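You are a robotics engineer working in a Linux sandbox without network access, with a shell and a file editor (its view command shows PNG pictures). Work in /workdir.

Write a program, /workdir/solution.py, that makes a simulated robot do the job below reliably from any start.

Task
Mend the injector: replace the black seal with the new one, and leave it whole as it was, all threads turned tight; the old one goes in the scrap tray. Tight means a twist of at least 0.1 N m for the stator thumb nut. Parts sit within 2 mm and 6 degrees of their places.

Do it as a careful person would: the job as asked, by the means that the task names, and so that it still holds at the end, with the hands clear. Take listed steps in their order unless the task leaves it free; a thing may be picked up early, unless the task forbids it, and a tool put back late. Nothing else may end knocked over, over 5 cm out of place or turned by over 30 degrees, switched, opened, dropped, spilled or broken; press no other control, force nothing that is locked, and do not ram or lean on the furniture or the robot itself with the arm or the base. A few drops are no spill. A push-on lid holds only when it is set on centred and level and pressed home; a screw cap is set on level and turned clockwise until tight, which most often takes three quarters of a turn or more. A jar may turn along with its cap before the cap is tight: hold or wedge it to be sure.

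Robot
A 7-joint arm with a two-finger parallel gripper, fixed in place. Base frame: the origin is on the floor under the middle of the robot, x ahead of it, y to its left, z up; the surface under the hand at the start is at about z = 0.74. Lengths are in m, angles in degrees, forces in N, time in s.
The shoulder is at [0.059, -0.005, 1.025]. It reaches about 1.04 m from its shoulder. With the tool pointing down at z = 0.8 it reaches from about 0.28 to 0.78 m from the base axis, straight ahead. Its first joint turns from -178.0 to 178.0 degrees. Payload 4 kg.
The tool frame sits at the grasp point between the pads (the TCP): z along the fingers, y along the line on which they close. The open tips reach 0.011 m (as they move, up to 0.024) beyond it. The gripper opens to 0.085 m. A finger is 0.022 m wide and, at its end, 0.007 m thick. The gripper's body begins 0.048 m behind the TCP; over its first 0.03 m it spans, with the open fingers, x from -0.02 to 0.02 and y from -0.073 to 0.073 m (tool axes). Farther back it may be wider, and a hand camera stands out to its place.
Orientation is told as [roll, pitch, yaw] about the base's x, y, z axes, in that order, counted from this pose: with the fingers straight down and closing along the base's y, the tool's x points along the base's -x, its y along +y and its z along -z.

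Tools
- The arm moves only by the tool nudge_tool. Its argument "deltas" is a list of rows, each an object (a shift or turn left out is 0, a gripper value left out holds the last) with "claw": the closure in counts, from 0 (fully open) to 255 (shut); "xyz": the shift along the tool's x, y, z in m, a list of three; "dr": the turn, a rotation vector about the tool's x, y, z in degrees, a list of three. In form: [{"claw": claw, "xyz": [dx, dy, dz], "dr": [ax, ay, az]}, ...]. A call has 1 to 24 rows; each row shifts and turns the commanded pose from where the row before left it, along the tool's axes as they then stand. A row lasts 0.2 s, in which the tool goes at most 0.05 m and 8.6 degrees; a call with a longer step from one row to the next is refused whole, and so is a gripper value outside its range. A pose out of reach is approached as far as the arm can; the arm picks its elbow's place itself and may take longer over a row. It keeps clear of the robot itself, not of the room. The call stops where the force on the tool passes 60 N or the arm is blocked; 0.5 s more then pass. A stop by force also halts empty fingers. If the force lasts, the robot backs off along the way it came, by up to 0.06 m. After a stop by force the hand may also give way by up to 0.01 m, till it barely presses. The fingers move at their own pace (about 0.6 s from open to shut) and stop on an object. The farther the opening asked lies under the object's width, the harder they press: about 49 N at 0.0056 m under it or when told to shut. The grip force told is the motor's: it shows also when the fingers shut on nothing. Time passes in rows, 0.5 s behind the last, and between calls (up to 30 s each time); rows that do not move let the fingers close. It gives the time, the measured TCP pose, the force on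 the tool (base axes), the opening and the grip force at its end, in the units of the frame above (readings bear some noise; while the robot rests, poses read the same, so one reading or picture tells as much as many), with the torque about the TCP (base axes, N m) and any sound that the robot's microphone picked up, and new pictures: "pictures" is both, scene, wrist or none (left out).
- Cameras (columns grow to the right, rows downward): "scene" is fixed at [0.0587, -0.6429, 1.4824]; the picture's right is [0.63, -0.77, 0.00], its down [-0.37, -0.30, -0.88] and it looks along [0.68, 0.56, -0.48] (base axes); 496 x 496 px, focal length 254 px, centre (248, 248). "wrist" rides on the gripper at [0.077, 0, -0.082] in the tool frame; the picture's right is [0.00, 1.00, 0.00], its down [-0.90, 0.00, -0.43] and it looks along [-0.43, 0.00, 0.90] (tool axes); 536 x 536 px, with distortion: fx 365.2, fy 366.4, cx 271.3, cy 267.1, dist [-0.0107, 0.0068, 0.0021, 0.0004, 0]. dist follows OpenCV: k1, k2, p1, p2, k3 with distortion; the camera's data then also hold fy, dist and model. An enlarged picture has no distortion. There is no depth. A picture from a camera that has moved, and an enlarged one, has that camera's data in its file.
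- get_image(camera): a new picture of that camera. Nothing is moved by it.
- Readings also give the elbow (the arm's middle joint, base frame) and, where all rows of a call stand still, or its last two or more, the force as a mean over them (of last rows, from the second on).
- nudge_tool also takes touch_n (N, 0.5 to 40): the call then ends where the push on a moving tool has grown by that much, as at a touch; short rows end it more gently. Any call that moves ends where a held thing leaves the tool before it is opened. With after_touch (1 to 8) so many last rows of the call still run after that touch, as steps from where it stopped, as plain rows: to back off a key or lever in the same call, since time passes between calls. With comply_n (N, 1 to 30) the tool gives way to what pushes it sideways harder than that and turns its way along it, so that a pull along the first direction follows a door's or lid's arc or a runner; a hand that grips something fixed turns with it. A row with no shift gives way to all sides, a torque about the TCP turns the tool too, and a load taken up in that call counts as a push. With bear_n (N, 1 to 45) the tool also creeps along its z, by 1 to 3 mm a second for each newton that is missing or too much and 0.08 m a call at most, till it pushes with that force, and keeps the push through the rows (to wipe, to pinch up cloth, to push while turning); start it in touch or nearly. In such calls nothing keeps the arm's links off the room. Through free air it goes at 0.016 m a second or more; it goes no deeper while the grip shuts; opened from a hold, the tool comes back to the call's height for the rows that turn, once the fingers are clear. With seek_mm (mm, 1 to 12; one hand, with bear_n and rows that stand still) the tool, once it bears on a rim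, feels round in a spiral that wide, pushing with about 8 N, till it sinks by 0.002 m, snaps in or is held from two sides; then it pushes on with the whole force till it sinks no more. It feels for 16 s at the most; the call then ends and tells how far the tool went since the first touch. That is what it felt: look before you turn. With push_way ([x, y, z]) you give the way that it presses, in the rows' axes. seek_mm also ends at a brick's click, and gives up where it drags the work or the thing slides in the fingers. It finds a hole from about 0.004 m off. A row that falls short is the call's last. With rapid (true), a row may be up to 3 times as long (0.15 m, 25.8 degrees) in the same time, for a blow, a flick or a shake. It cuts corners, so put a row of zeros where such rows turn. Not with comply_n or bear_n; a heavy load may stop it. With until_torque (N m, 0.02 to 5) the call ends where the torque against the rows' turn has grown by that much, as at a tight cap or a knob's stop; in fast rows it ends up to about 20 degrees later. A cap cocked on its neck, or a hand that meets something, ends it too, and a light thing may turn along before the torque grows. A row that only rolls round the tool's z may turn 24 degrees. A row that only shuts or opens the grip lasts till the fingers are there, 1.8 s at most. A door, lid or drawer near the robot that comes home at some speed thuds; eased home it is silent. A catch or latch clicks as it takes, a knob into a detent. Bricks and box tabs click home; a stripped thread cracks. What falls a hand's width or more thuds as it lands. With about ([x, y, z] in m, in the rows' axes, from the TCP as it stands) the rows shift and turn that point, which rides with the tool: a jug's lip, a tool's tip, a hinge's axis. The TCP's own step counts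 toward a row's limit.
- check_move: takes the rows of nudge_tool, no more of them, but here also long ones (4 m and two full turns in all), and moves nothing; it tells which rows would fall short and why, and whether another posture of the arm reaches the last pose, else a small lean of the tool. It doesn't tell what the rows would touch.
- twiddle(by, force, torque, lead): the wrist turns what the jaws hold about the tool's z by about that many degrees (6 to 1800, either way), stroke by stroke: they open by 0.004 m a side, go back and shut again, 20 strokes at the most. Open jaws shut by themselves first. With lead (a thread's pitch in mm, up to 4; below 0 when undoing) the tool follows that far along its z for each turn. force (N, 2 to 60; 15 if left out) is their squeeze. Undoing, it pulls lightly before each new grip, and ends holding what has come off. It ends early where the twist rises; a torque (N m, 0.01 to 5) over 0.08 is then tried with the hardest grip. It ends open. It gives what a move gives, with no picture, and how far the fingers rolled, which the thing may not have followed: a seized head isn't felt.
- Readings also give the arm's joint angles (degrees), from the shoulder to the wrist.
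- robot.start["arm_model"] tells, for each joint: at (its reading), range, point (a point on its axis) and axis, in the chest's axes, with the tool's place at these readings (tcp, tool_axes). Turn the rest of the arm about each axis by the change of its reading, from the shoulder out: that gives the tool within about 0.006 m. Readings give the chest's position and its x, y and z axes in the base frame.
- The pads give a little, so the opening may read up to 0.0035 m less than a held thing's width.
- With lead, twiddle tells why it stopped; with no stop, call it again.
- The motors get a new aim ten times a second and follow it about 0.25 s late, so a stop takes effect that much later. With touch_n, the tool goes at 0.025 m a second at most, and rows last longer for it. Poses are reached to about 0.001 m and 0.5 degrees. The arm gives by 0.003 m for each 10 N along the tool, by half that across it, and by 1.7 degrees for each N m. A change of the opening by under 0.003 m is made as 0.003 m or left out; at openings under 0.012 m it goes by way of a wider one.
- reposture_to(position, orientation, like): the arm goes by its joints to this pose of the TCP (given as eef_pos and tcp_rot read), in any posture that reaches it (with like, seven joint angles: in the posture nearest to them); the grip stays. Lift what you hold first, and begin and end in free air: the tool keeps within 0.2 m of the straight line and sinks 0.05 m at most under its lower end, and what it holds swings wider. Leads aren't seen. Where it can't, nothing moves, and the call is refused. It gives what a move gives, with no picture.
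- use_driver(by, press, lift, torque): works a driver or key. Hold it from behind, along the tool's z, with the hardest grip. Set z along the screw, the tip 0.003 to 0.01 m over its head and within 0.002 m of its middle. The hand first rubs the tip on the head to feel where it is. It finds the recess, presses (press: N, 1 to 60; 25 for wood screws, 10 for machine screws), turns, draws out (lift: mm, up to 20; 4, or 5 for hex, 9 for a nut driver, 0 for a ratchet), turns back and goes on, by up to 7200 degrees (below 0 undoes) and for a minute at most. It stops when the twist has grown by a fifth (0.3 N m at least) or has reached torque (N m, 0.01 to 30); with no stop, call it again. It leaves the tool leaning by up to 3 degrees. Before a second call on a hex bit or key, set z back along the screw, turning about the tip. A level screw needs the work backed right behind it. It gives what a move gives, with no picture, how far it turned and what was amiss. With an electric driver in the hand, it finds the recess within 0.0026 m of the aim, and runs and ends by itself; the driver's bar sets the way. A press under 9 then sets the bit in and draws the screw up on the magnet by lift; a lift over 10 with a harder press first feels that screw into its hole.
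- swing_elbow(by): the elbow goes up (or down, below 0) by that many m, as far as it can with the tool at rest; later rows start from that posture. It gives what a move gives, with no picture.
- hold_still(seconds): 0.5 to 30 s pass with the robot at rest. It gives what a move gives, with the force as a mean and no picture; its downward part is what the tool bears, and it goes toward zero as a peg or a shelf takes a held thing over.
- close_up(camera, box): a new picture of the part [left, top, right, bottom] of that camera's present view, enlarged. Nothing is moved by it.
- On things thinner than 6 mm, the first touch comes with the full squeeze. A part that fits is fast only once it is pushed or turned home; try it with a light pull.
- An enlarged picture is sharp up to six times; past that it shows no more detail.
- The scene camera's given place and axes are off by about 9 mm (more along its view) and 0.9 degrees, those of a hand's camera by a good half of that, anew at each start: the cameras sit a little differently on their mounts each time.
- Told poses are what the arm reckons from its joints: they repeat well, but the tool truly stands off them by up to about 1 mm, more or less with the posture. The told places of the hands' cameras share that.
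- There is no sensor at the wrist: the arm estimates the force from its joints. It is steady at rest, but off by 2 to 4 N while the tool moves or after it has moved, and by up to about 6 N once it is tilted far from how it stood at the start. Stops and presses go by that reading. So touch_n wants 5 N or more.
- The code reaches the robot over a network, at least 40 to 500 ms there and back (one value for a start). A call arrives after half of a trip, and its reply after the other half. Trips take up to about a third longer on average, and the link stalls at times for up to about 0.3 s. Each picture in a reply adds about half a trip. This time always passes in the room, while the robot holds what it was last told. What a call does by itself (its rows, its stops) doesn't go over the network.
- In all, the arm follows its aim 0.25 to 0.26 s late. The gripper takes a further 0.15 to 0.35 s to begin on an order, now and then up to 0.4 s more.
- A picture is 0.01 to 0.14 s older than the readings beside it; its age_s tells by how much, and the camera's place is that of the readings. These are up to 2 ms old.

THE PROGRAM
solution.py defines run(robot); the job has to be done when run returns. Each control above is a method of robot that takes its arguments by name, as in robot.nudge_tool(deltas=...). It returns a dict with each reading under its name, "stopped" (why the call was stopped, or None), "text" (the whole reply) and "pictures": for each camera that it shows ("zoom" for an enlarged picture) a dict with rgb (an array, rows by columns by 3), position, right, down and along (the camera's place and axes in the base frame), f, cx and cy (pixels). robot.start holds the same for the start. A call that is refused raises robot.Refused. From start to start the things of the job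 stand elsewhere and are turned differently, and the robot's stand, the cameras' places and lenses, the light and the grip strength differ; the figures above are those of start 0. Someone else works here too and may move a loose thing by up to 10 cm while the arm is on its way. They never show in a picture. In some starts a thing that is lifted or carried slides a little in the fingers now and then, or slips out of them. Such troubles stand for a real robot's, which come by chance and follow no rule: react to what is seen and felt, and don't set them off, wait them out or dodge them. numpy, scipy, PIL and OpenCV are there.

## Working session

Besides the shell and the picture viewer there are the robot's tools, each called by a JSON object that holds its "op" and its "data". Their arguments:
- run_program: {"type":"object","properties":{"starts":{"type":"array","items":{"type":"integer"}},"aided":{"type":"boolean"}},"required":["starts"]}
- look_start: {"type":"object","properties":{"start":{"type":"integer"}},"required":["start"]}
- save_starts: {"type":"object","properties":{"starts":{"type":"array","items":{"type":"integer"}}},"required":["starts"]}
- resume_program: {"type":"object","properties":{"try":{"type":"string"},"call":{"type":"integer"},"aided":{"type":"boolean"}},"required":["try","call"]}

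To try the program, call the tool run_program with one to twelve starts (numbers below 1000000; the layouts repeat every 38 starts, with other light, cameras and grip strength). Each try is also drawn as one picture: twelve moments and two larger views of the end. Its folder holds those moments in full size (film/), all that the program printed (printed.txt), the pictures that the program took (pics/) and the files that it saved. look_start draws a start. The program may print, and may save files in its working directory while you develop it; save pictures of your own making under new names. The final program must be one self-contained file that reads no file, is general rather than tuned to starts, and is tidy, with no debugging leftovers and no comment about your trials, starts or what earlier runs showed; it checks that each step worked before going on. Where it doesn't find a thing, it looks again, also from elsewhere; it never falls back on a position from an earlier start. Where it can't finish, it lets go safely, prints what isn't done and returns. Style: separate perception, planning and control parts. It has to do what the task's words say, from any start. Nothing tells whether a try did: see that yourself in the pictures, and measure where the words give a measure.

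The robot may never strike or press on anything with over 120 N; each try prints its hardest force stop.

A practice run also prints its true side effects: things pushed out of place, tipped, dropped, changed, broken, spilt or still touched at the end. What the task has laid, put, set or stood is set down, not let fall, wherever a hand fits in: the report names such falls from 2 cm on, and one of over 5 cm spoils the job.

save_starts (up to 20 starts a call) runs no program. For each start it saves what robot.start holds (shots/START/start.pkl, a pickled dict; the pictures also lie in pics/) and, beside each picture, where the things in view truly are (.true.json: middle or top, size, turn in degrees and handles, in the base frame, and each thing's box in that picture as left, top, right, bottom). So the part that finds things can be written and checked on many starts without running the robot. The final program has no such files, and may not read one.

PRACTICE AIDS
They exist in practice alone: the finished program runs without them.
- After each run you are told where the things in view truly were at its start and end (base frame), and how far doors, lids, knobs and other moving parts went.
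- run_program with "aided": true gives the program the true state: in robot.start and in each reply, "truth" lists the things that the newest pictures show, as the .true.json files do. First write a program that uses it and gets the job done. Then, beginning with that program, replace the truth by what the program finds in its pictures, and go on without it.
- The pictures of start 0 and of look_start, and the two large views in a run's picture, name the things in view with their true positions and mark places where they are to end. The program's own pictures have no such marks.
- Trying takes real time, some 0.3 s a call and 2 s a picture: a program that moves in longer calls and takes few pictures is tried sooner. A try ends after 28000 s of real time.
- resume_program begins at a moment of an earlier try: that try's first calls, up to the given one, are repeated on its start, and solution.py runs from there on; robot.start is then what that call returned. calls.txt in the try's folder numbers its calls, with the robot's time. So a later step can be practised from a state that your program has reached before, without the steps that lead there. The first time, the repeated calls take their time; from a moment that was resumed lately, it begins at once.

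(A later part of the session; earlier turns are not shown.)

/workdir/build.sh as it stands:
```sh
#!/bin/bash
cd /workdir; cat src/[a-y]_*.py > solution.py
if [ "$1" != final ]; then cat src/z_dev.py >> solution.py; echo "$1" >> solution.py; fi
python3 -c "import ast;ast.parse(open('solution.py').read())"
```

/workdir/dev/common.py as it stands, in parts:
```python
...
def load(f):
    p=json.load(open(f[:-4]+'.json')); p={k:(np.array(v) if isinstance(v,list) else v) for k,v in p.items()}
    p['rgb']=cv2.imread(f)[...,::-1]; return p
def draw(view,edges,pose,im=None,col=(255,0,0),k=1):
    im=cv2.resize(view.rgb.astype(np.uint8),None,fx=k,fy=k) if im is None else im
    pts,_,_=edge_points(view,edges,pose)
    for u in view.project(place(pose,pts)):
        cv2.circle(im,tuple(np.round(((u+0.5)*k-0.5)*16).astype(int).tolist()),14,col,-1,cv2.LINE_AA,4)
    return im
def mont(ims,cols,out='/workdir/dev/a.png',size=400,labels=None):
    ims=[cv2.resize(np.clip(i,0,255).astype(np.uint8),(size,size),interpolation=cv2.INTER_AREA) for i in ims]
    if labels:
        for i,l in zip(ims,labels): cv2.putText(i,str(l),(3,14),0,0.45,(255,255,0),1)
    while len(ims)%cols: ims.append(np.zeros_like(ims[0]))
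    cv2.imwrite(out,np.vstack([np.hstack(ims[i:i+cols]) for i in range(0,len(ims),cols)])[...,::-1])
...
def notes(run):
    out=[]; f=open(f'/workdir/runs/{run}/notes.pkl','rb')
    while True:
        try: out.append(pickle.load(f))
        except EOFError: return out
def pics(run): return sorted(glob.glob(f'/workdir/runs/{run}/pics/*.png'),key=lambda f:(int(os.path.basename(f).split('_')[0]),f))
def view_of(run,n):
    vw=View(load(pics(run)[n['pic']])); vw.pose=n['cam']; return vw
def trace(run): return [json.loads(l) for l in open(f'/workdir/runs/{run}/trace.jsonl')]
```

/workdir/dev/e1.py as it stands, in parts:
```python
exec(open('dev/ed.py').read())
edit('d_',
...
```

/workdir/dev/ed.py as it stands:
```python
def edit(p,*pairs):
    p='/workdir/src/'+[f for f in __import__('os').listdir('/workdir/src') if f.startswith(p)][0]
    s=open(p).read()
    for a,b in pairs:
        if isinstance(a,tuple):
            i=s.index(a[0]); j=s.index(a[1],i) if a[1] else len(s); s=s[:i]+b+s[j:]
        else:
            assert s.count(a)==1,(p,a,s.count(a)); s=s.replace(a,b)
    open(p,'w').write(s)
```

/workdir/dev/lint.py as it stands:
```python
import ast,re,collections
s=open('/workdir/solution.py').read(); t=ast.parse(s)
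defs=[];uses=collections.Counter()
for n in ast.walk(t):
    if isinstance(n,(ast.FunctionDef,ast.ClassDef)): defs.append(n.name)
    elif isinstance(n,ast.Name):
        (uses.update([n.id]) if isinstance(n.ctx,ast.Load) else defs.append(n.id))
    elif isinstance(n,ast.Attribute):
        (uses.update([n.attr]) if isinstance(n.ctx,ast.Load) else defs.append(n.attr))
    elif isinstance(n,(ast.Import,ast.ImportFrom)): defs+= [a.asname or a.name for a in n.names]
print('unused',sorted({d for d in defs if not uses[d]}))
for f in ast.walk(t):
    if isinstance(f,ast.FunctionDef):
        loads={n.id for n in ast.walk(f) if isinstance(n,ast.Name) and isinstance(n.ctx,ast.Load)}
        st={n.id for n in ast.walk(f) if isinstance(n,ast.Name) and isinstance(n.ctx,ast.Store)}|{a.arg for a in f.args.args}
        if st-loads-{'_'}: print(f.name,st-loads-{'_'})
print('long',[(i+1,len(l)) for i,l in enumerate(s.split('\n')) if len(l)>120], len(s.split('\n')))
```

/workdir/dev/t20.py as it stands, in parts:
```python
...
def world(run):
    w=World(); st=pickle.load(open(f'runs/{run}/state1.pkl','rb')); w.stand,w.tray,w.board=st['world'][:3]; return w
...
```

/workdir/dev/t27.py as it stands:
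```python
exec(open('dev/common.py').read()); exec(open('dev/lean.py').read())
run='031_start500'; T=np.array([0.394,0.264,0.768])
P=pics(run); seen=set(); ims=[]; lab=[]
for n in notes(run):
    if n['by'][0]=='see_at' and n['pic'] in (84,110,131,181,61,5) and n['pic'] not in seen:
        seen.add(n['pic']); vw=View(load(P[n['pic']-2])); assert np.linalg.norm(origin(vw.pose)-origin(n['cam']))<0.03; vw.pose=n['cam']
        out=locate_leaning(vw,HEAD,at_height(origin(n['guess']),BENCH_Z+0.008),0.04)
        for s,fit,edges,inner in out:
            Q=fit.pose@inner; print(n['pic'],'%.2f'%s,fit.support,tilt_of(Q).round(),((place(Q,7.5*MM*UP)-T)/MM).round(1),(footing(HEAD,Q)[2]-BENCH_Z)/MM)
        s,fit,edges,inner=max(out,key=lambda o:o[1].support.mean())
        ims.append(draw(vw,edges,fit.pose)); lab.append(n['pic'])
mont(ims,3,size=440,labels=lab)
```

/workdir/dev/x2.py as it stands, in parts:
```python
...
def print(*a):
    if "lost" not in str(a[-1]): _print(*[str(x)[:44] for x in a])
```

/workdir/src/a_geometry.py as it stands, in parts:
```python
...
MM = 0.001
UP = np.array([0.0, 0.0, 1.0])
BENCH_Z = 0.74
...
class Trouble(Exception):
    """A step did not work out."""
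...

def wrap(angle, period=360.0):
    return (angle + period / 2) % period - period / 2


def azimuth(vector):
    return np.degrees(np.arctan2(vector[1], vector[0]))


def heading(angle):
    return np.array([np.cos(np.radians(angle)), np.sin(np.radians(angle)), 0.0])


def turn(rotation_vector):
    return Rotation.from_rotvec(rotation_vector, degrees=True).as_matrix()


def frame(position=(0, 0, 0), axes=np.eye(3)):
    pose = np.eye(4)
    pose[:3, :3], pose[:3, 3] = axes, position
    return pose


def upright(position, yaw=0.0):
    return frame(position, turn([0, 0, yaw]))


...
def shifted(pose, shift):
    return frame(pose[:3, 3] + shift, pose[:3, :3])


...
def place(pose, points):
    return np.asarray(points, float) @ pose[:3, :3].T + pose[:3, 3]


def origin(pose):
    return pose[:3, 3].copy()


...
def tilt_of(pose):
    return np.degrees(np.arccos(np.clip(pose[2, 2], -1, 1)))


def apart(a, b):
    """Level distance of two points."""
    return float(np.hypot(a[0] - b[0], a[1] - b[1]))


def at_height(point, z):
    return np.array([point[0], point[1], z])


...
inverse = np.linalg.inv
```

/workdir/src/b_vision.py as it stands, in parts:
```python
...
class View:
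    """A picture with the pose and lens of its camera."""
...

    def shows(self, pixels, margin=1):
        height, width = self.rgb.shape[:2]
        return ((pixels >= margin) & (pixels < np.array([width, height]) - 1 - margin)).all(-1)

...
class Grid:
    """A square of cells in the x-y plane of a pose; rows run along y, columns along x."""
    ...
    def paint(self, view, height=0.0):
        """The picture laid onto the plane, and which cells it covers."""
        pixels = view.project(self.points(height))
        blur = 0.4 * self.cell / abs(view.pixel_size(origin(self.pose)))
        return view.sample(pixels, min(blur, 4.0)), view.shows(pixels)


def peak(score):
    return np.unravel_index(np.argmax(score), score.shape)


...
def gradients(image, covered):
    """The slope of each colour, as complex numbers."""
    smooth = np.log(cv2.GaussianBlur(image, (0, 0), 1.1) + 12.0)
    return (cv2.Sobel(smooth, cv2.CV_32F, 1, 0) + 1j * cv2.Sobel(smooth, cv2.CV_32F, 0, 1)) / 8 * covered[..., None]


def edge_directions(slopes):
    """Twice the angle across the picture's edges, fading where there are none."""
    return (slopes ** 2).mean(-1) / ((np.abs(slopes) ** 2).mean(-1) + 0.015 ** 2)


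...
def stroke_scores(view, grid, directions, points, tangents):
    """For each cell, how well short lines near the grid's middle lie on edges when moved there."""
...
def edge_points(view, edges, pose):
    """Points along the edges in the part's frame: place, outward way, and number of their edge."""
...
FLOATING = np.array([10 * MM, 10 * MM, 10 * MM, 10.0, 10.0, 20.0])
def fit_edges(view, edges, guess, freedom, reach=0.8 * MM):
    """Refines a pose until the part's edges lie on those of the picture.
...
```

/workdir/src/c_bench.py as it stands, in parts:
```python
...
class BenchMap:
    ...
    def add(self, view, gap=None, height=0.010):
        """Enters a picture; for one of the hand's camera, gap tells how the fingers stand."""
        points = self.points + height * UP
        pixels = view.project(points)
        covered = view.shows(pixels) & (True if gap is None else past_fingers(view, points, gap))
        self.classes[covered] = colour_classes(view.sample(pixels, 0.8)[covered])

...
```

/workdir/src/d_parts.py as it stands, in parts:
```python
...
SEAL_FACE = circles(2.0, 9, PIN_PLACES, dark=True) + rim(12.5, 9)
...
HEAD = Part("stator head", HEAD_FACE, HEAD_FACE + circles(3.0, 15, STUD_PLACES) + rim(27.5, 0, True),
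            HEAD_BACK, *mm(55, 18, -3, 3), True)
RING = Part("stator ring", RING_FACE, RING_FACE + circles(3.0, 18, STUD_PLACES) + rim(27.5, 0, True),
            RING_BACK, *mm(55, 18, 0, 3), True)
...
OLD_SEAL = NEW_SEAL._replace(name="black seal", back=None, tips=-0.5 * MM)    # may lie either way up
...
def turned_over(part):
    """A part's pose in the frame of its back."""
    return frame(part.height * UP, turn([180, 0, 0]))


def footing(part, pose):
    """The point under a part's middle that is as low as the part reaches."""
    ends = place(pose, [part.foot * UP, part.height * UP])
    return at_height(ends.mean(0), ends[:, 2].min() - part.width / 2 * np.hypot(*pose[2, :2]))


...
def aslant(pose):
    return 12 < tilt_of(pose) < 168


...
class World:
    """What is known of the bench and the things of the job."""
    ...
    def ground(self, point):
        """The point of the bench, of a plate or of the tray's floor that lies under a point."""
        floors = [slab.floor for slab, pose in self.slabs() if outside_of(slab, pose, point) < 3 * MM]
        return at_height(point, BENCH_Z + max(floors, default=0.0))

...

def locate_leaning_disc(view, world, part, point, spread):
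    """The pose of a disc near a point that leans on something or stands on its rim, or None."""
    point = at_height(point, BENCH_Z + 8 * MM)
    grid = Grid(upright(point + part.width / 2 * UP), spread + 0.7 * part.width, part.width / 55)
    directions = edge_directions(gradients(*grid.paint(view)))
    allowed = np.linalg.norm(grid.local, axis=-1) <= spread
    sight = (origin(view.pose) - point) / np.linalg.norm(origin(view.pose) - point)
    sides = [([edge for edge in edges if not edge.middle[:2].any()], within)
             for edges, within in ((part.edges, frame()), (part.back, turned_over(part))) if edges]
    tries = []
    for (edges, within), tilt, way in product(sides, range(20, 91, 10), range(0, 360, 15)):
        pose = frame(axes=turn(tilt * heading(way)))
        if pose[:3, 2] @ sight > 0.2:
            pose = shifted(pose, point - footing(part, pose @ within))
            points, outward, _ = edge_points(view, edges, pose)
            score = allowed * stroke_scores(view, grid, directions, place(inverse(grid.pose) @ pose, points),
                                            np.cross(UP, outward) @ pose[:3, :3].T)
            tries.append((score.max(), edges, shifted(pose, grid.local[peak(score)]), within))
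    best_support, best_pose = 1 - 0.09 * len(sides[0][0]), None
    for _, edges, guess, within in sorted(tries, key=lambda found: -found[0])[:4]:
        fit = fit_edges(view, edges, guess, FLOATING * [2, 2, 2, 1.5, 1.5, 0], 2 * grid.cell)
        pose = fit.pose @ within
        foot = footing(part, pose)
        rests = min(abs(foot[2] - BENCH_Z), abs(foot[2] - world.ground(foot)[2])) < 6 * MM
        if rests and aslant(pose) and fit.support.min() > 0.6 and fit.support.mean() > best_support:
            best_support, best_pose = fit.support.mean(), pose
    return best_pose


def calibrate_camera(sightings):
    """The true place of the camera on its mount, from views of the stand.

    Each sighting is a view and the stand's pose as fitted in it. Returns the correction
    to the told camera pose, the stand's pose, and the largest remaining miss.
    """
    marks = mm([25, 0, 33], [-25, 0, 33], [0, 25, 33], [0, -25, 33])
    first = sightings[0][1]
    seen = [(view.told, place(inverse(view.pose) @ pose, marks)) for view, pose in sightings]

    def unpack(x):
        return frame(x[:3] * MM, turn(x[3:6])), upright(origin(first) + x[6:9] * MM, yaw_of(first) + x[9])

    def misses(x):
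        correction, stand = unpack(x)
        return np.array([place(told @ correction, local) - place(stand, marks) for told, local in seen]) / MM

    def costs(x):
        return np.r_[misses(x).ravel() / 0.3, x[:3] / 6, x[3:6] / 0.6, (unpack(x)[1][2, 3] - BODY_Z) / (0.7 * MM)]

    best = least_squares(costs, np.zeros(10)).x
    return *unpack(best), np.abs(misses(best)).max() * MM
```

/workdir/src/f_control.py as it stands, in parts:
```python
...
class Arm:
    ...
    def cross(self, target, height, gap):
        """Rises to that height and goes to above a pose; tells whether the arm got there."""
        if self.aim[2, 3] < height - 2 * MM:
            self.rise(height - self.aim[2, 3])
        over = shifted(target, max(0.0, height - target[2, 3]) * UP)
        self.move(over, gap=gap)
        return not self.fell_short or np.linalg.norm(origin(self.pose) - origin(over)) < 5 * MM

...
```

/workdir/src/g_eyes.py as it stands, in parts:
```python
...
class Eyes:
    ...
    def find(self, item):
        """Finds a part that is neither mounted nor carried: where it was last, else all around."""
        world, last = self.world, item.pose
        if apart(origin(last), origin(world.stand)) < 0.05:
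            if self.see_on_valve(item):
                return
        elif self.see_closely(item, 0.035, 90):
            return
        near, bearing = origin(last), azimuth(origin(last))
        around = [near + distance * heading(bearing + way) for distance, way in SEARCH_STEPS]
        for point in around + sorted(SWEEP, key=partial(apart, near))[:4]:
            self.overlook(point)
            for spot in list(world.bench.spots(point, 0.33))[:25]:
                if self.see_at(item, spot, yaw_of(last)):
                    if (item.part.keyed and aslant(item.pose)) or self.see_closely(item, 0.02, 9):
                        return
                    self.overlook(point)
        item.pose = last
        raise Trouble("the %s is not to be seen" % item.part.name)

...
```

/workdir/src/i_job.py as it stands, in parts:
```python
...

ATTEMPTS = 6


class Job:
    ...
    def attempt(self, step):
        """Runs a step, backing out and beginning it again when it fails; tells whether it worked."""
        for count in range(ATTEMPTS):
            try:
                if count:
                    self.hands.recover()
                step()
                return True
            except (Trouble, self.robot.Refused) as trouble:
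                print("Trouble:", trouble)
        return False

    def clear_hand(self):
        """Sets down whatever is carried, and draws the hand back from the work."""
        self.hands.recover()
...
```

View /workdir/dev/a.png

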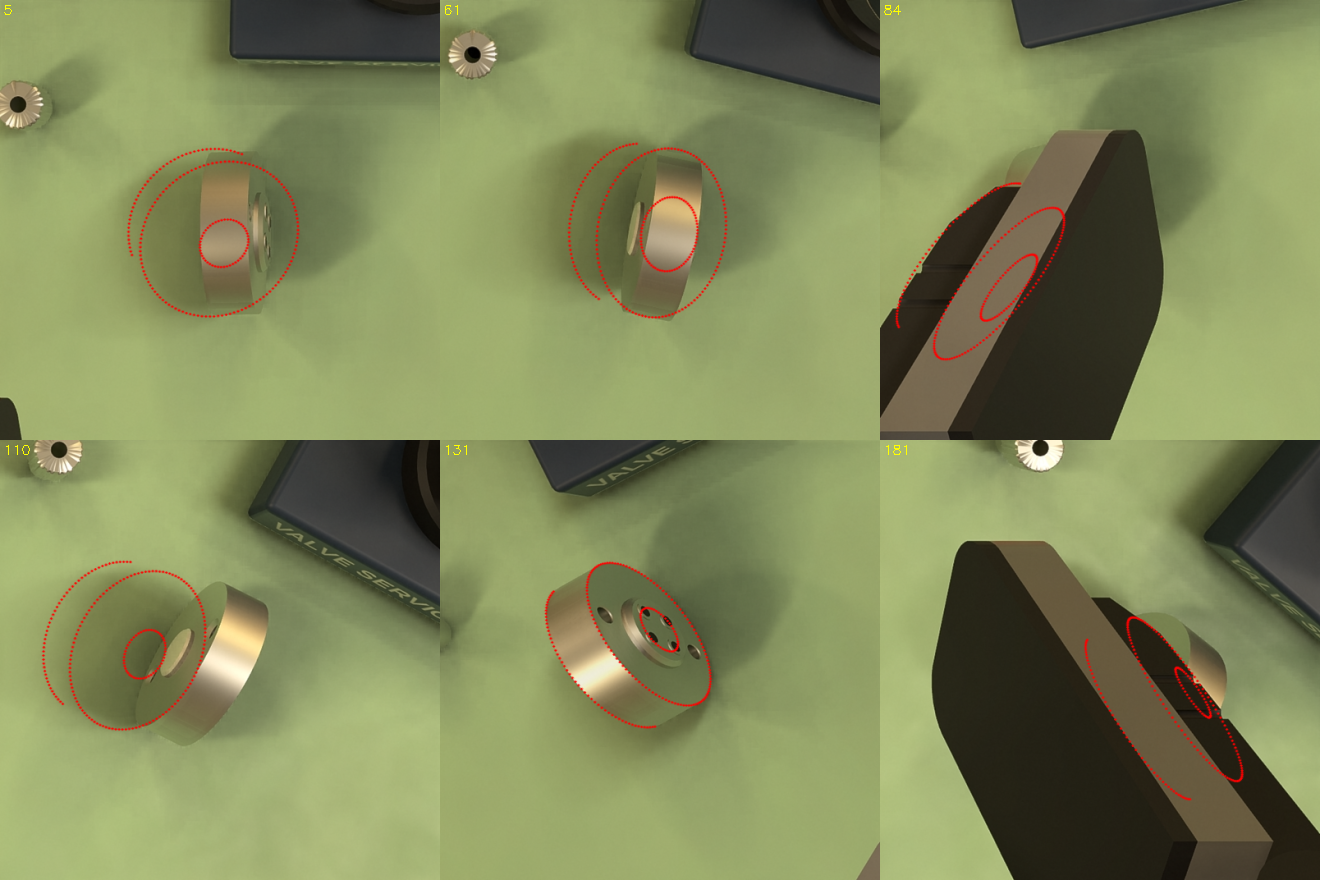

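```bash
cd /workdir && cat > dev/lean.py <<'E'
def locate_leaning(view, part, point, spread):
    grid = Grid(upright(point + part.width / 2 * UP), spread + 0.7 * part.width, part.width / 55)
    directions = edge_directions(gradients(*grid.paint(view)))
    allowed = np.linalg.norm(grid.local, axis=-1) <= spread
    sight = (origin(view.pose) - point) / np.linalg.norm(origin(view.pose) - point)
    sides = [([edge for edge in edges if not edge.middle[:2].any()], within)
             for edges, within in ((part.edges, frame()), (part.back, turned_over(part))) if edges]
    out = []
    for tilts, step in ((range(20, 81, 10), 15), ([90], 4)):
        tries = []
        for (edges, within), tilt, way in product(sides, tilts, range(0, 360, step)):
            pose = frame(axes=turn(tilt * heading(way)))
            if pose[:3, 2] @ sight > (0.2 if tilt < 90 else 0.05):
                pose = shifted(pose, point - footing(part, pose @ within))
                points, outward, _ = edge_points(view, edges, pose)
                score = allowed * stroke_scores(view, grid, directions, place(inverse(grid.pose) @ pose, points),
                                                np.cross(UP, outward) @ pose[:3, :3].T)
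                tries.append((score.max(), edges, shifted(pose, grid.local[peak(score)]), within))
        for score, edges, pose, inner in sorted(tries, key=lambda t: -t[0])[:3]:
            free = FLOATING * [2, 2, 2, 1.5, 1.5, 0]
            fit = fit_edges(view, edges, pose, free, 2 * grid.cell)
            out.append((score, fit, edges, inner))
    return out
E
sed -i 's/(84,110,131,181,61,5)/(110,131,61,5,31,141)/' dev/t27.py; time python3 dev/t27.py
```

```text
5 0.54 [0.231 0.06  0.033] 157.0 [-4.3  9.1 -0.8] 6.956948675527874
5 0.53 [0.251 0.07  0.034] 151.0 [-4.6  9.9  0.4] 5.712357857663775
5 0.53 [0.216 0.041 0.057] 141.0 [-4.6  9.3  7.3] 9.713139350483567
5 0.40 [0.432 0.059 0.   ] 91.0 [-34.6 -12.3   8.8] 9.052872581427174
5 0.39 [0.619 0.62  0.73 ] 89.0 [-1.5  3.   2.5] 2.8575516795159572
5 0.38 [0.089 0.119 0.061] 89.0 [  7.8 -20.9   8.4] 8.67126021635911
31 0.48 [0.221 0.06  0.087] 158.0 [-10.    2.2   2.4] 10.332439600797882
31 0.47 [0.224 0.06  0.065] 157.0 [-8.6  3.8 -1.1] 6.411142844527928
31 0.46 [0.263 0.041 0.027] 155.0 [-9.6  2.9  1. ] 7.892573243551637
31 0.46 [0.751 0.577 0.919] 90.0 [-1.7  0.3  2.7] 3.151111924852623
31 0.42 [0.656 0.59  0.919] 90.0 [-1.6  0.5  2.3] 2.6693317066243116
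31 0.41 [0.766 0.588 0.919] 90.0 [-1.6  0.4  2.4] 2.7896318057865077
61 0.49 [0.189 0.118 0.012] 32.0 [-4.5  5.6  4.2] 8.781791771480973
61 0.48 [0.273 0.121 0.025] 34.0 [-4.5  6.8  5.3] 9.122503179342045
61 0.47 [0.255 0.131 0.011] 43.0 [-4.4  7.3  8.3] 9.874735169728254
61 0.48 [0.151 0.762 0.966] 90.0 [-3.6  2.   1.1] 1.5531348397799238
61 0.43 [0.374 0.765 0.969] 90.0 [-3.7  2.   0.8] 1.2611715660524325
61 0.41 [0.135 0.753 0.972] 90.0 [-3.6  2.   1.2] 1.6357218795369777
110 0.53 [0.129 0.182 0.003] 153.0 [-22.1  18.1   3.3] 9.295347407713205
110 0.51 [0.072 0.169 0.002] 156.0 [-21.3  17.3  -4.6] 2.7129084091809252
110 0.51 [0.146 0.198 0.004] 150.0 [-21.7  17.6   1.1] 6.340696114377264
110 0.51 [0.081 0.139 0.124] 90.0 [-20.9  -8.5   8.3] 8.797926538124278
110 0.50 [0.137 0.108 0.1  ] 90.0 [-22.2  -8.4  12.6] 13.05522249547919
110 0.48 [0.034 0.867 0.987] 90.0 [-3.7 -1.2  1.3] 1.7534253189874782
131 0.40 [0.091 0.071 0.119] 18.0 [-9.4 10.8 -9. ] 0.5019504439781608
131 0.40 [0.195 0.129 0.164] 22.0 [-1.6  6.6  3.9] 11.75668801588514
131 0.39 [0.179 0.083 0.463] 159.0 [-11.6   9.9   0.5] 8.716550992328264
131 0.51 [0.142 0.429 0.024] 93.0 [ 2.  -2.9 11.7] 11.690923861519709
131 0.48 [0.27  0.847 0.847] 90.0 [1.8 3.  3.7] 4.108107558439267
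131 0.48 [0.216 0.319 0.057] 94.0 [ 1.  -5.8 15. ] 14.857327903725514
141 0.49 [0.118 0.097 0.024] 147.0 [-3.5  8.7  9.7] 13.999936609936148
141 0.49 [0.149 0.121 0.022] 147.0 [-5.5  9.4  1.7] 5.810418945181528
141 0.48 [0.214 0.136 0.031] 163.0 [-2.5  5.7  6.4] 16.370341919110132
141 0.42 [0.076 0.061 0.051] 90.0 [ 7.7 19.1  6.7] 7.151007857403968
141 0.41 [0.335 0.06  0.   ] 92.0 [-35.5 -12.4   7.5] 7.668372345917218
141 0.41 [0.398 0.055 0.   ] 92.0 [-35.6 -12.4   6.1] 6.306454086313362
real	0m26.345s
user	0m21.126s
sys	0m0.213s
```

View /workdir/dev/a.png

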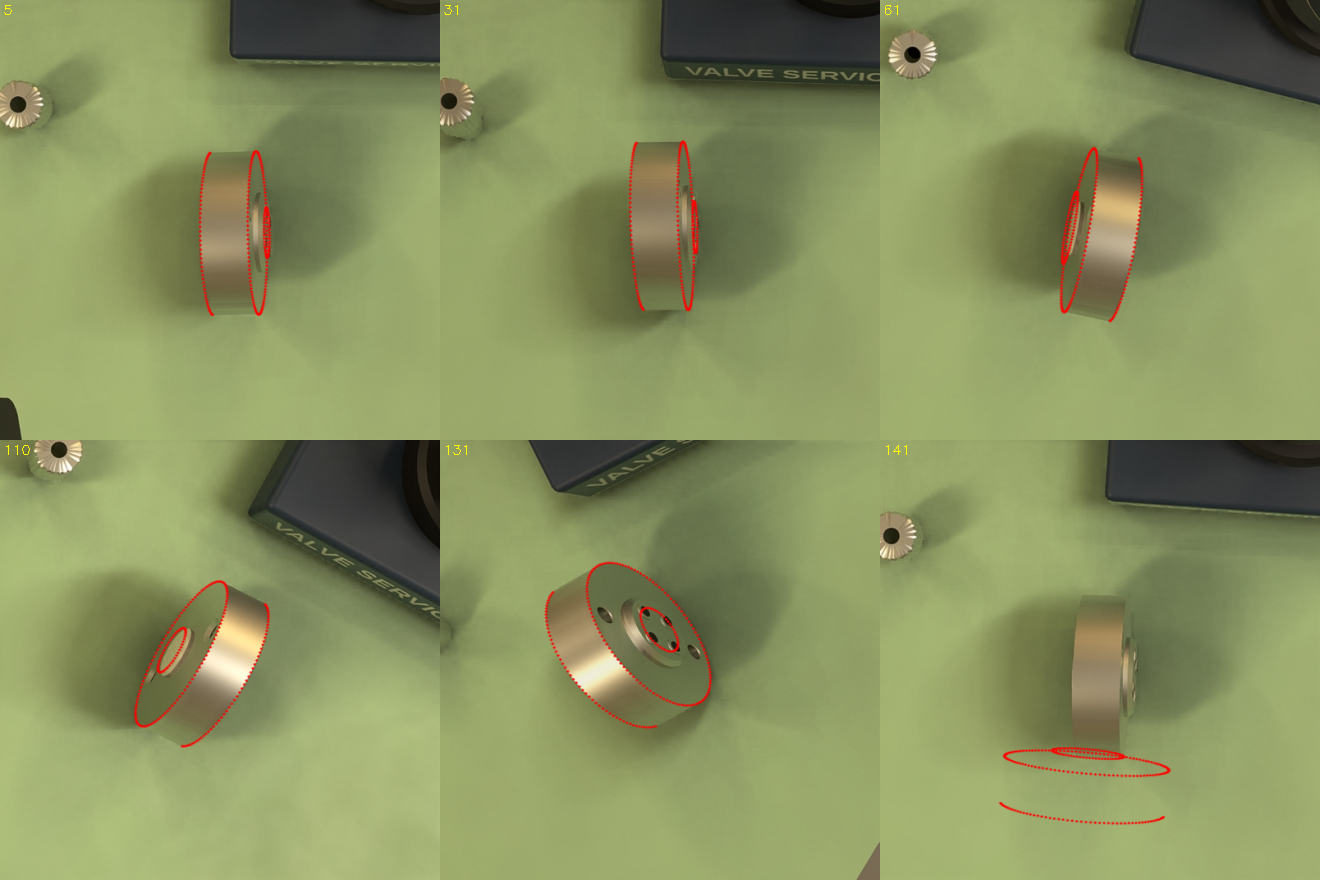

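```bash
cd /workdir && cat > dev/t28.py <<'E'
import os; os.environ['OMP_NUM_THREADS']='1'; os.environ['OPENBLAS_NUM_THREADS']='1'
exec(open('dev/common.py').read()); exec(open('dev/lean.py').read())
import time
from multiprocessing import Pool
cv2.setNumThreads(1)
CASES=[('027_start101',RING,153),('027_start108',OLD_SEAL,166),('027_start508',RING,399),('027_start9',HEAD,369),('027_start526',OLD_SEAL,317),('030_start500',HEAD,110),('030_start505',HEAD,409)]
def work(a):
    run,part,n,true=a; vw=view_of(run,n); t0=time.time()
    out=locate_leaning(vw,part,at_height(origin(n['guess']),BENCH_Z+0.008),0.04); R=[]
    for s,fit,edges,inner in out:
        P=fit.pose@inner; mid=place(P,(part.height+part.foot)/2*UP)
        R.append(dict(run=run,pic=n['pic'],score=s,sup=fit.support,tilt=tilt_of(P),err=(mid-true['centre'])/MM,foot=(footing(part,P)[2]-BENCH_Z)/MM,ttilt=true['tilt'],near=apart(origin(n['guess']),true['centre'])<0.045,t=time.time()-t0,vis=fit.pose[:3,2]@(origin(vw.pose)-mid)/np.linalg.norm(origin(vw.pose)-mid)))
    return R
jobs=[]
for run,part,c in CASES:
    tr=trace(run); true=[t for x in tr[c-1:c+40] for t in (x.get('truth') or []) if t['name']==part.name][0]
    p0=[x['pic'] for x in tr[c-1:] if x['pic']][0]; seen=set()
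    for n in notes(run):
        if n['by'][0]=='see_at' and p0<=n['pic']<p0+(110 if part is OLD_SEAL else 75) and n['pic'] not in seen:
            seen.add(n['pic']); jobs.append((run,part,n,true))
print(len(jobs))
with Pool(4) as p: R=p.map(work,jobs)
pickle.dump(R,open('dev/lean.pkl','wb'))
E
time python3 dev/t28.py; cat > dev/t29.py <<'E'
import pickle,numpy as np
np.set_printoptions(precision=2,suppress=True,linewidth=200)
R=pickle.load(open('dev/lean.pkl','rb'))
for rr in R:
    ok=[r for r in rr if r['sup'][-2:].min()>0.5 and r['sup'][-2:].mean()>0.68 and 12<r['tilt']<168 and r['foot']<28]
    if ok:
        r=max(ok,key=lambda r:r['sup'].mean())
        print(r['run'][9:],r['pic'],'T' if np.linalg.norm(r['err'])<9 else '-','%.2f'%r['score'],r['sup'].round(2),'tilt %.0f/%d foot %.0f vis %.2f'%(r['tilt'],r['ttilt'],r['foot'],r['vis']),r['err'].round(0))
print(np.mean([rr[0]['t'] for rr in R]))
E
python3 dev/t29.py
```

```text
536
Still running in the background as job /tmp/bash_jobs.1000/3dbcca1ddccd (pid 9394).
```

```bash
cat /tmp/bash_jobs.1000/3dbcca1ddccd/stdout /tmp/bash_jobs.1000/3dbcca1ddccd/stderr
```

```text
536
101 32 T 0.78 [1.   0.96 0.98] tilt 49/49 foot 21 vis 0.77 [0. 1. 0.]
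101 59 T 0.80 [1.   0.93 1.  ] tilt 49/49 foot 21 vis 0.87 [ 1. -0.  0.]
101 64 T 0.84 [1.   0.94 1.  ] tilt 49/49 foot 22 vis 0.87 [-0.  0.  1.]
101 83 T 0.79 [1.   0.81 0.95] tilt 49/49 foot 21 vis 0.53 [-0. -1. -0.]
108 35 - 0.76 [0.77 0.6 ] tilt 12/90 foot 19 vis 0.99 [ 126. -107.   13.]
108 48 T 0.82 [0.75 1.  ] tilt 91/90 foot -0 vis 0.41 [ 2.  2. -1.]
108 93 - 0.76 [1.   0.79] tilt 94/90 foot 21 vis 0.01 [-182.  -96.   21.]
108 99 T 0.81 [0.74 1.  ] tilt 90/90 foot 3 vis 0.29 [0. 1. 2.]
108 116 - 0.78 [0.6 1. ] tilt 93/90 foot 8 vis 0.00 [-62. -96.   8.]
108 121 T 0.80 [0.67 1.  ] tilt 90/90 foot 0 vis 0.41 [ 1.  1. -0.]
108 127 - 0.60 [0.54 0.89] tilt 29/90 foot 6 vis 0.98 [ 144. -104.    3.]
508 73 - 0.79 [0.17 0.58 0.94] tilt 20/33 foot 26 vis 0.98 [-11.  66.  22.]
508 80 T 0.74 [1.   0.94 0.93] tilt 33/33 foot -1 vis 0.61 [ 2. -1. -1.]
508 107 T 0.67 [1.   0.86 0.75] tilt 33/33 foot 0 vis 0.41 [ 1. -1.  1.]
508 127 T 0.75 [1.   0.96 0.89] tilt 33/33 foot -1 vis 0.57 [ 1. -1. -0.]
9 79 T 0.73 [0.98 1.   0.73] tilt 26/26 foot -3 vis 0.86 [-2. -0. -0.]
9 81 T 0.72 [0.99 1.   0.8 ] tilt 26/26 foot -3 vis 0.86 [-2. -0. -0.]
9 84 T 0.71 [0.98 1.   0.79] tilt 26/26 foot -3 vis 0.86 [-2. -0. -0.]
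9 108 T 0.80 [0.97 1.   0.82] tilt 26/26 foot -4 vis 0.80 [-2.  0. -2.]
9 125 T 0.56 [0.63 0.84 0.77] tilt 26/26 foot -2 vis 0.69 [-2. -1.  0.]
9 129 T 0.57 [0.63 0.85 0.8 ] tilt 26/26 foot -2 vis 0.69 [-1. -1.  0.]
9 147 T 0.91 [0.98 1.   0.9 ] tilt 26/26 foot -2 vis 0.97 [-2. -0.  1.]
526 75 - 0.76 [0.54 1.  ] tilt 72/90 foot 9 vis 0.81 [-294.   49.  -58.]
526 98 - 0.57 [0.63 1.  ] tilt 81/90 foot 10 vis 0.75 [-293.   46.  -57.]
526 107 - 0.88 [0.69 1.  ] tilt 30/90 foot 13 vis 0.99 [  6. 144. -57.]
526 118 - 0.74 [1.   0.57] tilt 96/90 foot 17 vis 0.01 [-304.   24.  -50.]
526 119 - 0.97 [0.53 0.92] tilt 37/90 foot 13 vis 0.97 [-294.   49.  -56.]
526 122 - 0.75 [1.   0.77] tilt 96/90 foot 19 vis 0.01 [-299.   22.  -48.]
526 155 - 0.65 [0.7 1. ] tilt 15/90 foot 10 vis 0.99 [-18.  -3. -63.]
526 158 - 0.61 [0.72 0.98] tilt 16/90 foot 9 vis 0.99 [-18.  -3. -63.]
500 23 T 0.38 [0.72 0.61 0.76] tilt 90/90 foot 2 vis 0.11 [-2.  3.  2.]
500 49 T 0.49 [0.72 0.57 0.98] tilt 90/90 foot 3 vis 0.09 [-1.  0.  3.]
500 76 T 0.42 [0.4  0.79 0.99] tilt 90/90 foot 2 vis 0.16 [-3.  1.  1.]
5.842209622931125

real	13m36.319s
user	26m16.572s
sys	0m5.103s
```

```bash
cd /workdir && cat > /tmp/e.py <<'E'
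exec(open('dev/ed.py').read())
edit('d_', (("def locate_leaning_disc(", "def calibrate_camera("), '''def leaning_guesses(view, part, point, spread):
    """The likeliest poses of a disc at a slant or on its rim: its edges, their pose, and the part's pose in that."""
    grid = Grid(upright(point + part.width / 2 * UP), spread + 0.7 * part.width, part.width / 55)
    directions = edge_directions(gradients(*grid.paint(view)))
    allowed = np.linalg.norm(grid.local, axis=-1) <= spread
    sides = [([edge for edge in edges if not edge.middle[:2].any()], within)
             for edges, within in ((part.edges, frame()), (part.back, turned_over(part))) if edges]
    for tilts, step, least_facing in ((range(20, 81, 10), 15, 0.2), ([90], 4, 0.05)):
        tries = []
        for (edges, within), tilt, way in product(sides, tilts, range(0, 360, step)):
            pose = frame(axes=turn(tilt * heading(way)))
            pose = shifted(pose, point - footing(part, pose @ within))
            if view.facing(pose) > least_facing:
                points, outward, _ = edge_points(view, edges, pose)
                score = allowed * stroke_scores(view, grid, directions, place(inverse(grid.pose) @ pose, points),
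                                                np.cross(UP, outward) @ pose[:3, :3].T)
                tries.append((score.max(), edges, shifted(pose, grid.local[peak(score)]), within))
        yield from (found[1:] for found in sorted(tries, key=lambda found: -found[0])[:3])


def locate_leaning_disc(view, world, part, point, spread):
    """The pose of a disc near a point that leans on something or stands on its rim, or None."""
    least = 0.82 if part.face is SEAL_FACE else 0.76
    best_support, best_pose = 0.0, None
    for edges, guess, within in leaning_guesses(view, part, at_height(point, BENCH_Z + 8 * MM), spread):
        fit = fit_edges(view, edges, guess, FLOATING * [2, 2, 2, 1.5, 1.5, 0], part.width / 27)
        pose, rims = fit.pose @ within, fit.support[-2:]
        foot = footing(part, pose)
        rests = min(abs(foot[2] - BENCH_Z), abs(foot[2] - world.ground(foot)[2])) < 6 * MM
        shows = rims.mean() > least and rims.min() > least - 0.2 and view.facing(fit.pose) > 0.05
        if rests and shows and aslant(pose) and fit.support.mean() > best_support:
            best_support, best_pose = fit.support.mean(), pose
    return best_pose


'''))
edit('b_', ("    def shows(self, pixels", '''    def facing(self, pose):
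        """How squarely the z of a pose points at the camera, from -1 to 1."""
        sight = origin(self.pose) - origin(pose)
        return pose[:3, 2] @ sight / np.linalg.norm(sight)

    def shows(self, pixels'''))
edit('a_', ('''def wrap(angle''', '''class Lost(Trouble):
    """A search all over the bench was in vain."""


def wrap(angle'''))
edit('g_', ('raise Trouble("the %s is not to be seen" % item.part.name)','raise Lost("the %s is not to be seen" % item.part.name)'))
edit('i_', ('''        for count in range(ATTEMPTS):
            try:''','''        searches = 0
        for count in range(ATTEMPTS):
            try:'''),
('''                print("Trouble:", trouble)
        return False''','''                print("Trouble:", trouble)
                searches += isinstance(trouble, Lost)
                if searches == SEARCHES:
                    break
        return False'''),
("ATTEMPTS = 6\n","ATTEMPTS = 6\nSEARCHES = 2\n"))
E
python3 /tmp/e.py && cat > dev/t30.py <<'E'
exec(open('dev/common.py').read())
def world_of(run,k):
    st=pickle.load(open(f'runs/{run}/state{k}.pkl','rb')); w=World(); w.stand,w.tray,w.board,w.bench.classes,w.inland=st['world']; return w
for run,part,ps,off,k in (('031_start500',HEAD,(5,31,61,110,131),2,'030_start500'),('030_start505',HEAD,(106,),0,'030_start505'),('027_start108',OLD_SEAL,(48,93,99,116,121,127),0,'027_start108'),('027_start101',RING,(32,83),0,'027_start101'),('027_start9',HEAD,(79,125),0,'027_start9')):
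    P=pics(run); seen=set(); w=world_of(k,3)
    for n in notes(run):
        if n['by'][0]=='see_at' and n['pic'] in ps and n['pic'] not in seen:
            seen.add(n['pic']); vw=View(load(P[n['pic']-off])); vw.pose=n['cam']
            p=locate_leaning_disc(vw,w,part,origin(n['guess']),0.04)
            print(run,n['pic'],None if p is None else (place(p,(part.height+part.foot)/2*UP),tilt_of(p).round(),azimuth(p[:3,2]).round()))
E
python3 dev/t30.py
```

```text
031_start500 5 None
031_start500 31 None
031_start500 61 (array([0.39 , 0.266, 0.769]), np.float64(90.0), np.float64(121.0))
031_start500 110 None
031_start500 131 (array([0.396, 0.267, 0.772]), np.float64(90.0), np.float64(121.0))
030_start505 106 None
027_start108 48 (array([0.029, 0.577, 0.752]), np.float64(90.0), np.float64(-83.0))
027_start108 93 None
027_start108 99 (array([0.028, 0.576, 0.755]), np.float64(90.0), np.float64(-82.0))
027_start108 116 None
027_start108 121 (array([0.028, 0.576, 0.753]), np.float64(90.0), np.float64(-82.0))
027_start108 127 None
027_start101 32 (array([0.636, 0.312, 0.788]), np.float64(49.0), np.float64(-115.0))
027_start101 83 (array([0.636, 0.31 , 0.788]), np.float64(49.0), np.float64(-115.0))
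027_start9 79 (array([0.654, 0.15 , 0.759]), np.float64(26.0), np.float64(-83.0))
027_start9 125 (array([0.654, 0.149, 0.759]), np.float64(26.0), np.float64(-83.0))
```

```bash
cd /workdir && cat > dev/t31.py <<'E'
exec(open('dev/common.py').read())
ims=[]
for run,part,ps,off in (('030_start505',HEAD,(106,109),0),('031_start500',HEAD,(110,),2)):
    P=pics(run); seen=set()
    for n in notes(run):
        if n['by'][0]=='see_at' and n['pic'] in ps and n['pic'] not in seen:
            seen.add(n['pic']); vw=View(load(P[n['pic']-off])); vw.pose=n['cam']; best=None
            for edges,guess,within in leaning_guesses(vw,part,at_height(origin(n['guess']),BENCH_Z+8*MM),0.04):
                fit=fit_edges(vw,edges,guess,FLOATING*[2,2,2,1.5,1.5,0],part.width/27); Q=fit.pose@within
                print(n['pic'],fit.support,tilt_of(Q).round(),(footing(part,Q)-[0,0,BENCH_Z])/MM,vw.facing(fit.pose).round(2))
                if best is None or fit.support.mean()>best[0].support.mean(): best=fit,edges
            ims.append(draw(vw,best[1],best[0].pose))
mont(ims,3,size=500)
E
python3 dev/t31.py
```

```text
106 [0.8   0.515 0.408] 158.0 [751.774 439.788   9.757] 0.99
106 [0.82  0.546 0.296] 159.0 [750.648 438.823  12.177] 0.99
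106 [0.82  0.541 0.341] 158.0 [751.543 439.449  10.492] 0.99
106 [0.42  0.524 0.05 ] 90.0 [758.316 471.633   0.297] 0.0
106 [0.3   0.569 0.054] 91.0 [757.552 470.925   3.632] 0.01
106 [0.44  0.515 0.12 ] 91.0 [753.125 466.586  -0.946] 0.04
109 [0.126 0.239 0.34 ] 103.0 [757.049 447.804   6.553] 0.7
109 [0.139 0.206 0.265] 23.0 [749.095 443.916  13.543] 0.92
109 [0.04  0.214 0.275] 157.0 [750.493 445.062  10.929] 0.94
109 [0.478 0.248 0.169] 90.0 [752.313 464.537   4.814] 0.07
109 [0.76  0.221 0.151] 90.0 [750.682 462.506   3.741] 0.08
109 [0.084 0.542 0.054] 92.0 [748.892 483.568  10.703] 0.04
110 [0.148 0.18  0.003] 153.0 [371.851 282.145   9.34 ] 0.77
110 [0.076 0.161 0.002] 157.0 [372.822 281.342   2.433] 0.83
110 [0.169 0.18  0.004] 151.0 [372.515 281.505   5.772] 0.76
110 [0.082 0.152 0.105] 90.0 [373.702 255.069  11.517] 0.04
110 [0.12  0.113 0.068] 91.0 [372.281 255.185  12.091] 0.07
110 [0.14  0.181 0.05 ] 90.0 [374.499 255.112   5.434] 0.03
```

View /workdir/dev/a.png

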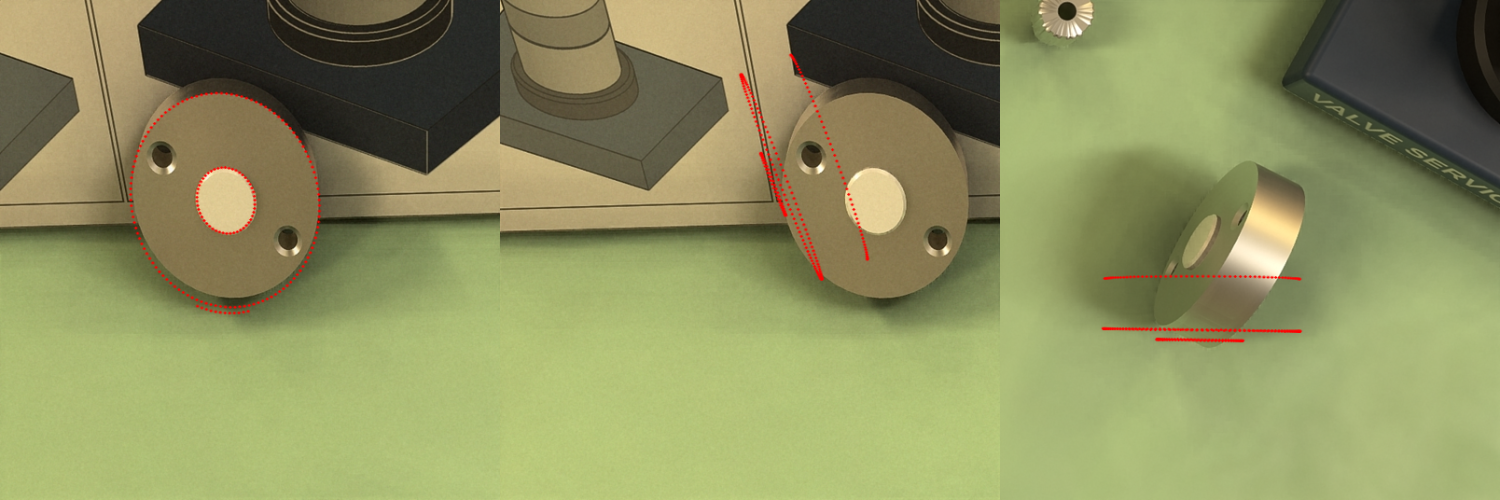

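```bash
cd /workdir && sed -i 's/key=lambda found: -found\[0\])\[:3\])/key=lambda found: -found[0])[:8])/' src/d_parts.py && time python3 dev/t30.py
```

```text
031_start500 5 None
031_start500 31 None
031_start500 61 (array([0.39 , 0.266, 0.769]), np.float64(90.0), np.float64(121.0))
031_start500 110 (array([0.39 , 0.263, 0.769]), np.float64(90.0), np.float64(121.0))
031_start500 131 (array([0.396, 0.267, 0.772]), np.float64(90.0), np.float64(121.0))
030_start505 106 (array([0.758, 0.443, 0.767]), np.float64(136.0), np.float64(34.0))
027_start108 48 (array([0.029, 0.577, 0.752]), np.float64(90.0), np.float64(-83.0))
027_start108 93 None
027_start108 99 (array([0.028, 0.576, 0.755]), np.float64(90.0), np.float64(-82.0))
027_start108 116 None
027_start108 121 (array([0.028, 0.576, 0.753]), np.float64(90.0), np.float64(-82.0))
027_start108 127 None
027_start101 32 (array([0.636, 0.312, 0.788]), np.float64(49.0), np.float64(-115.0))
027_start101 83 (array([0.636, 0.31 , 0.788]), np.float64(49.0), np.float64(-115.0))
027_start9 79 (array([0.654, 0.15 , 0.759]), np.float64(26.0), np.float64(-83.0))
027_start9 125 (array([0.654, 0.149, 0.759]), np.float64(26.0), np.float64(-83.0))
real	1m0.297s
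user	1m0.042s
sys	0m0.449s
```

```bash
cd /workdir && ./build.sh final && python3 dev/lint.py; grep -nEi "truth|open\(|trial|start [0-9]|debug|pickle" solution.py; wc -l solution.py; awk 'length>120' solution.py | wc -l; cp solution.py old/final32.py; rm -rf old/src32; cp -r src old/src32
```

```text
unused ['_', '__init__']
long [] 1783
326:        def misses(trial):
327:            return ((view.project(place(posed(trial), points)) - found) * normals).sum(1)
1782 solution.py
0
```

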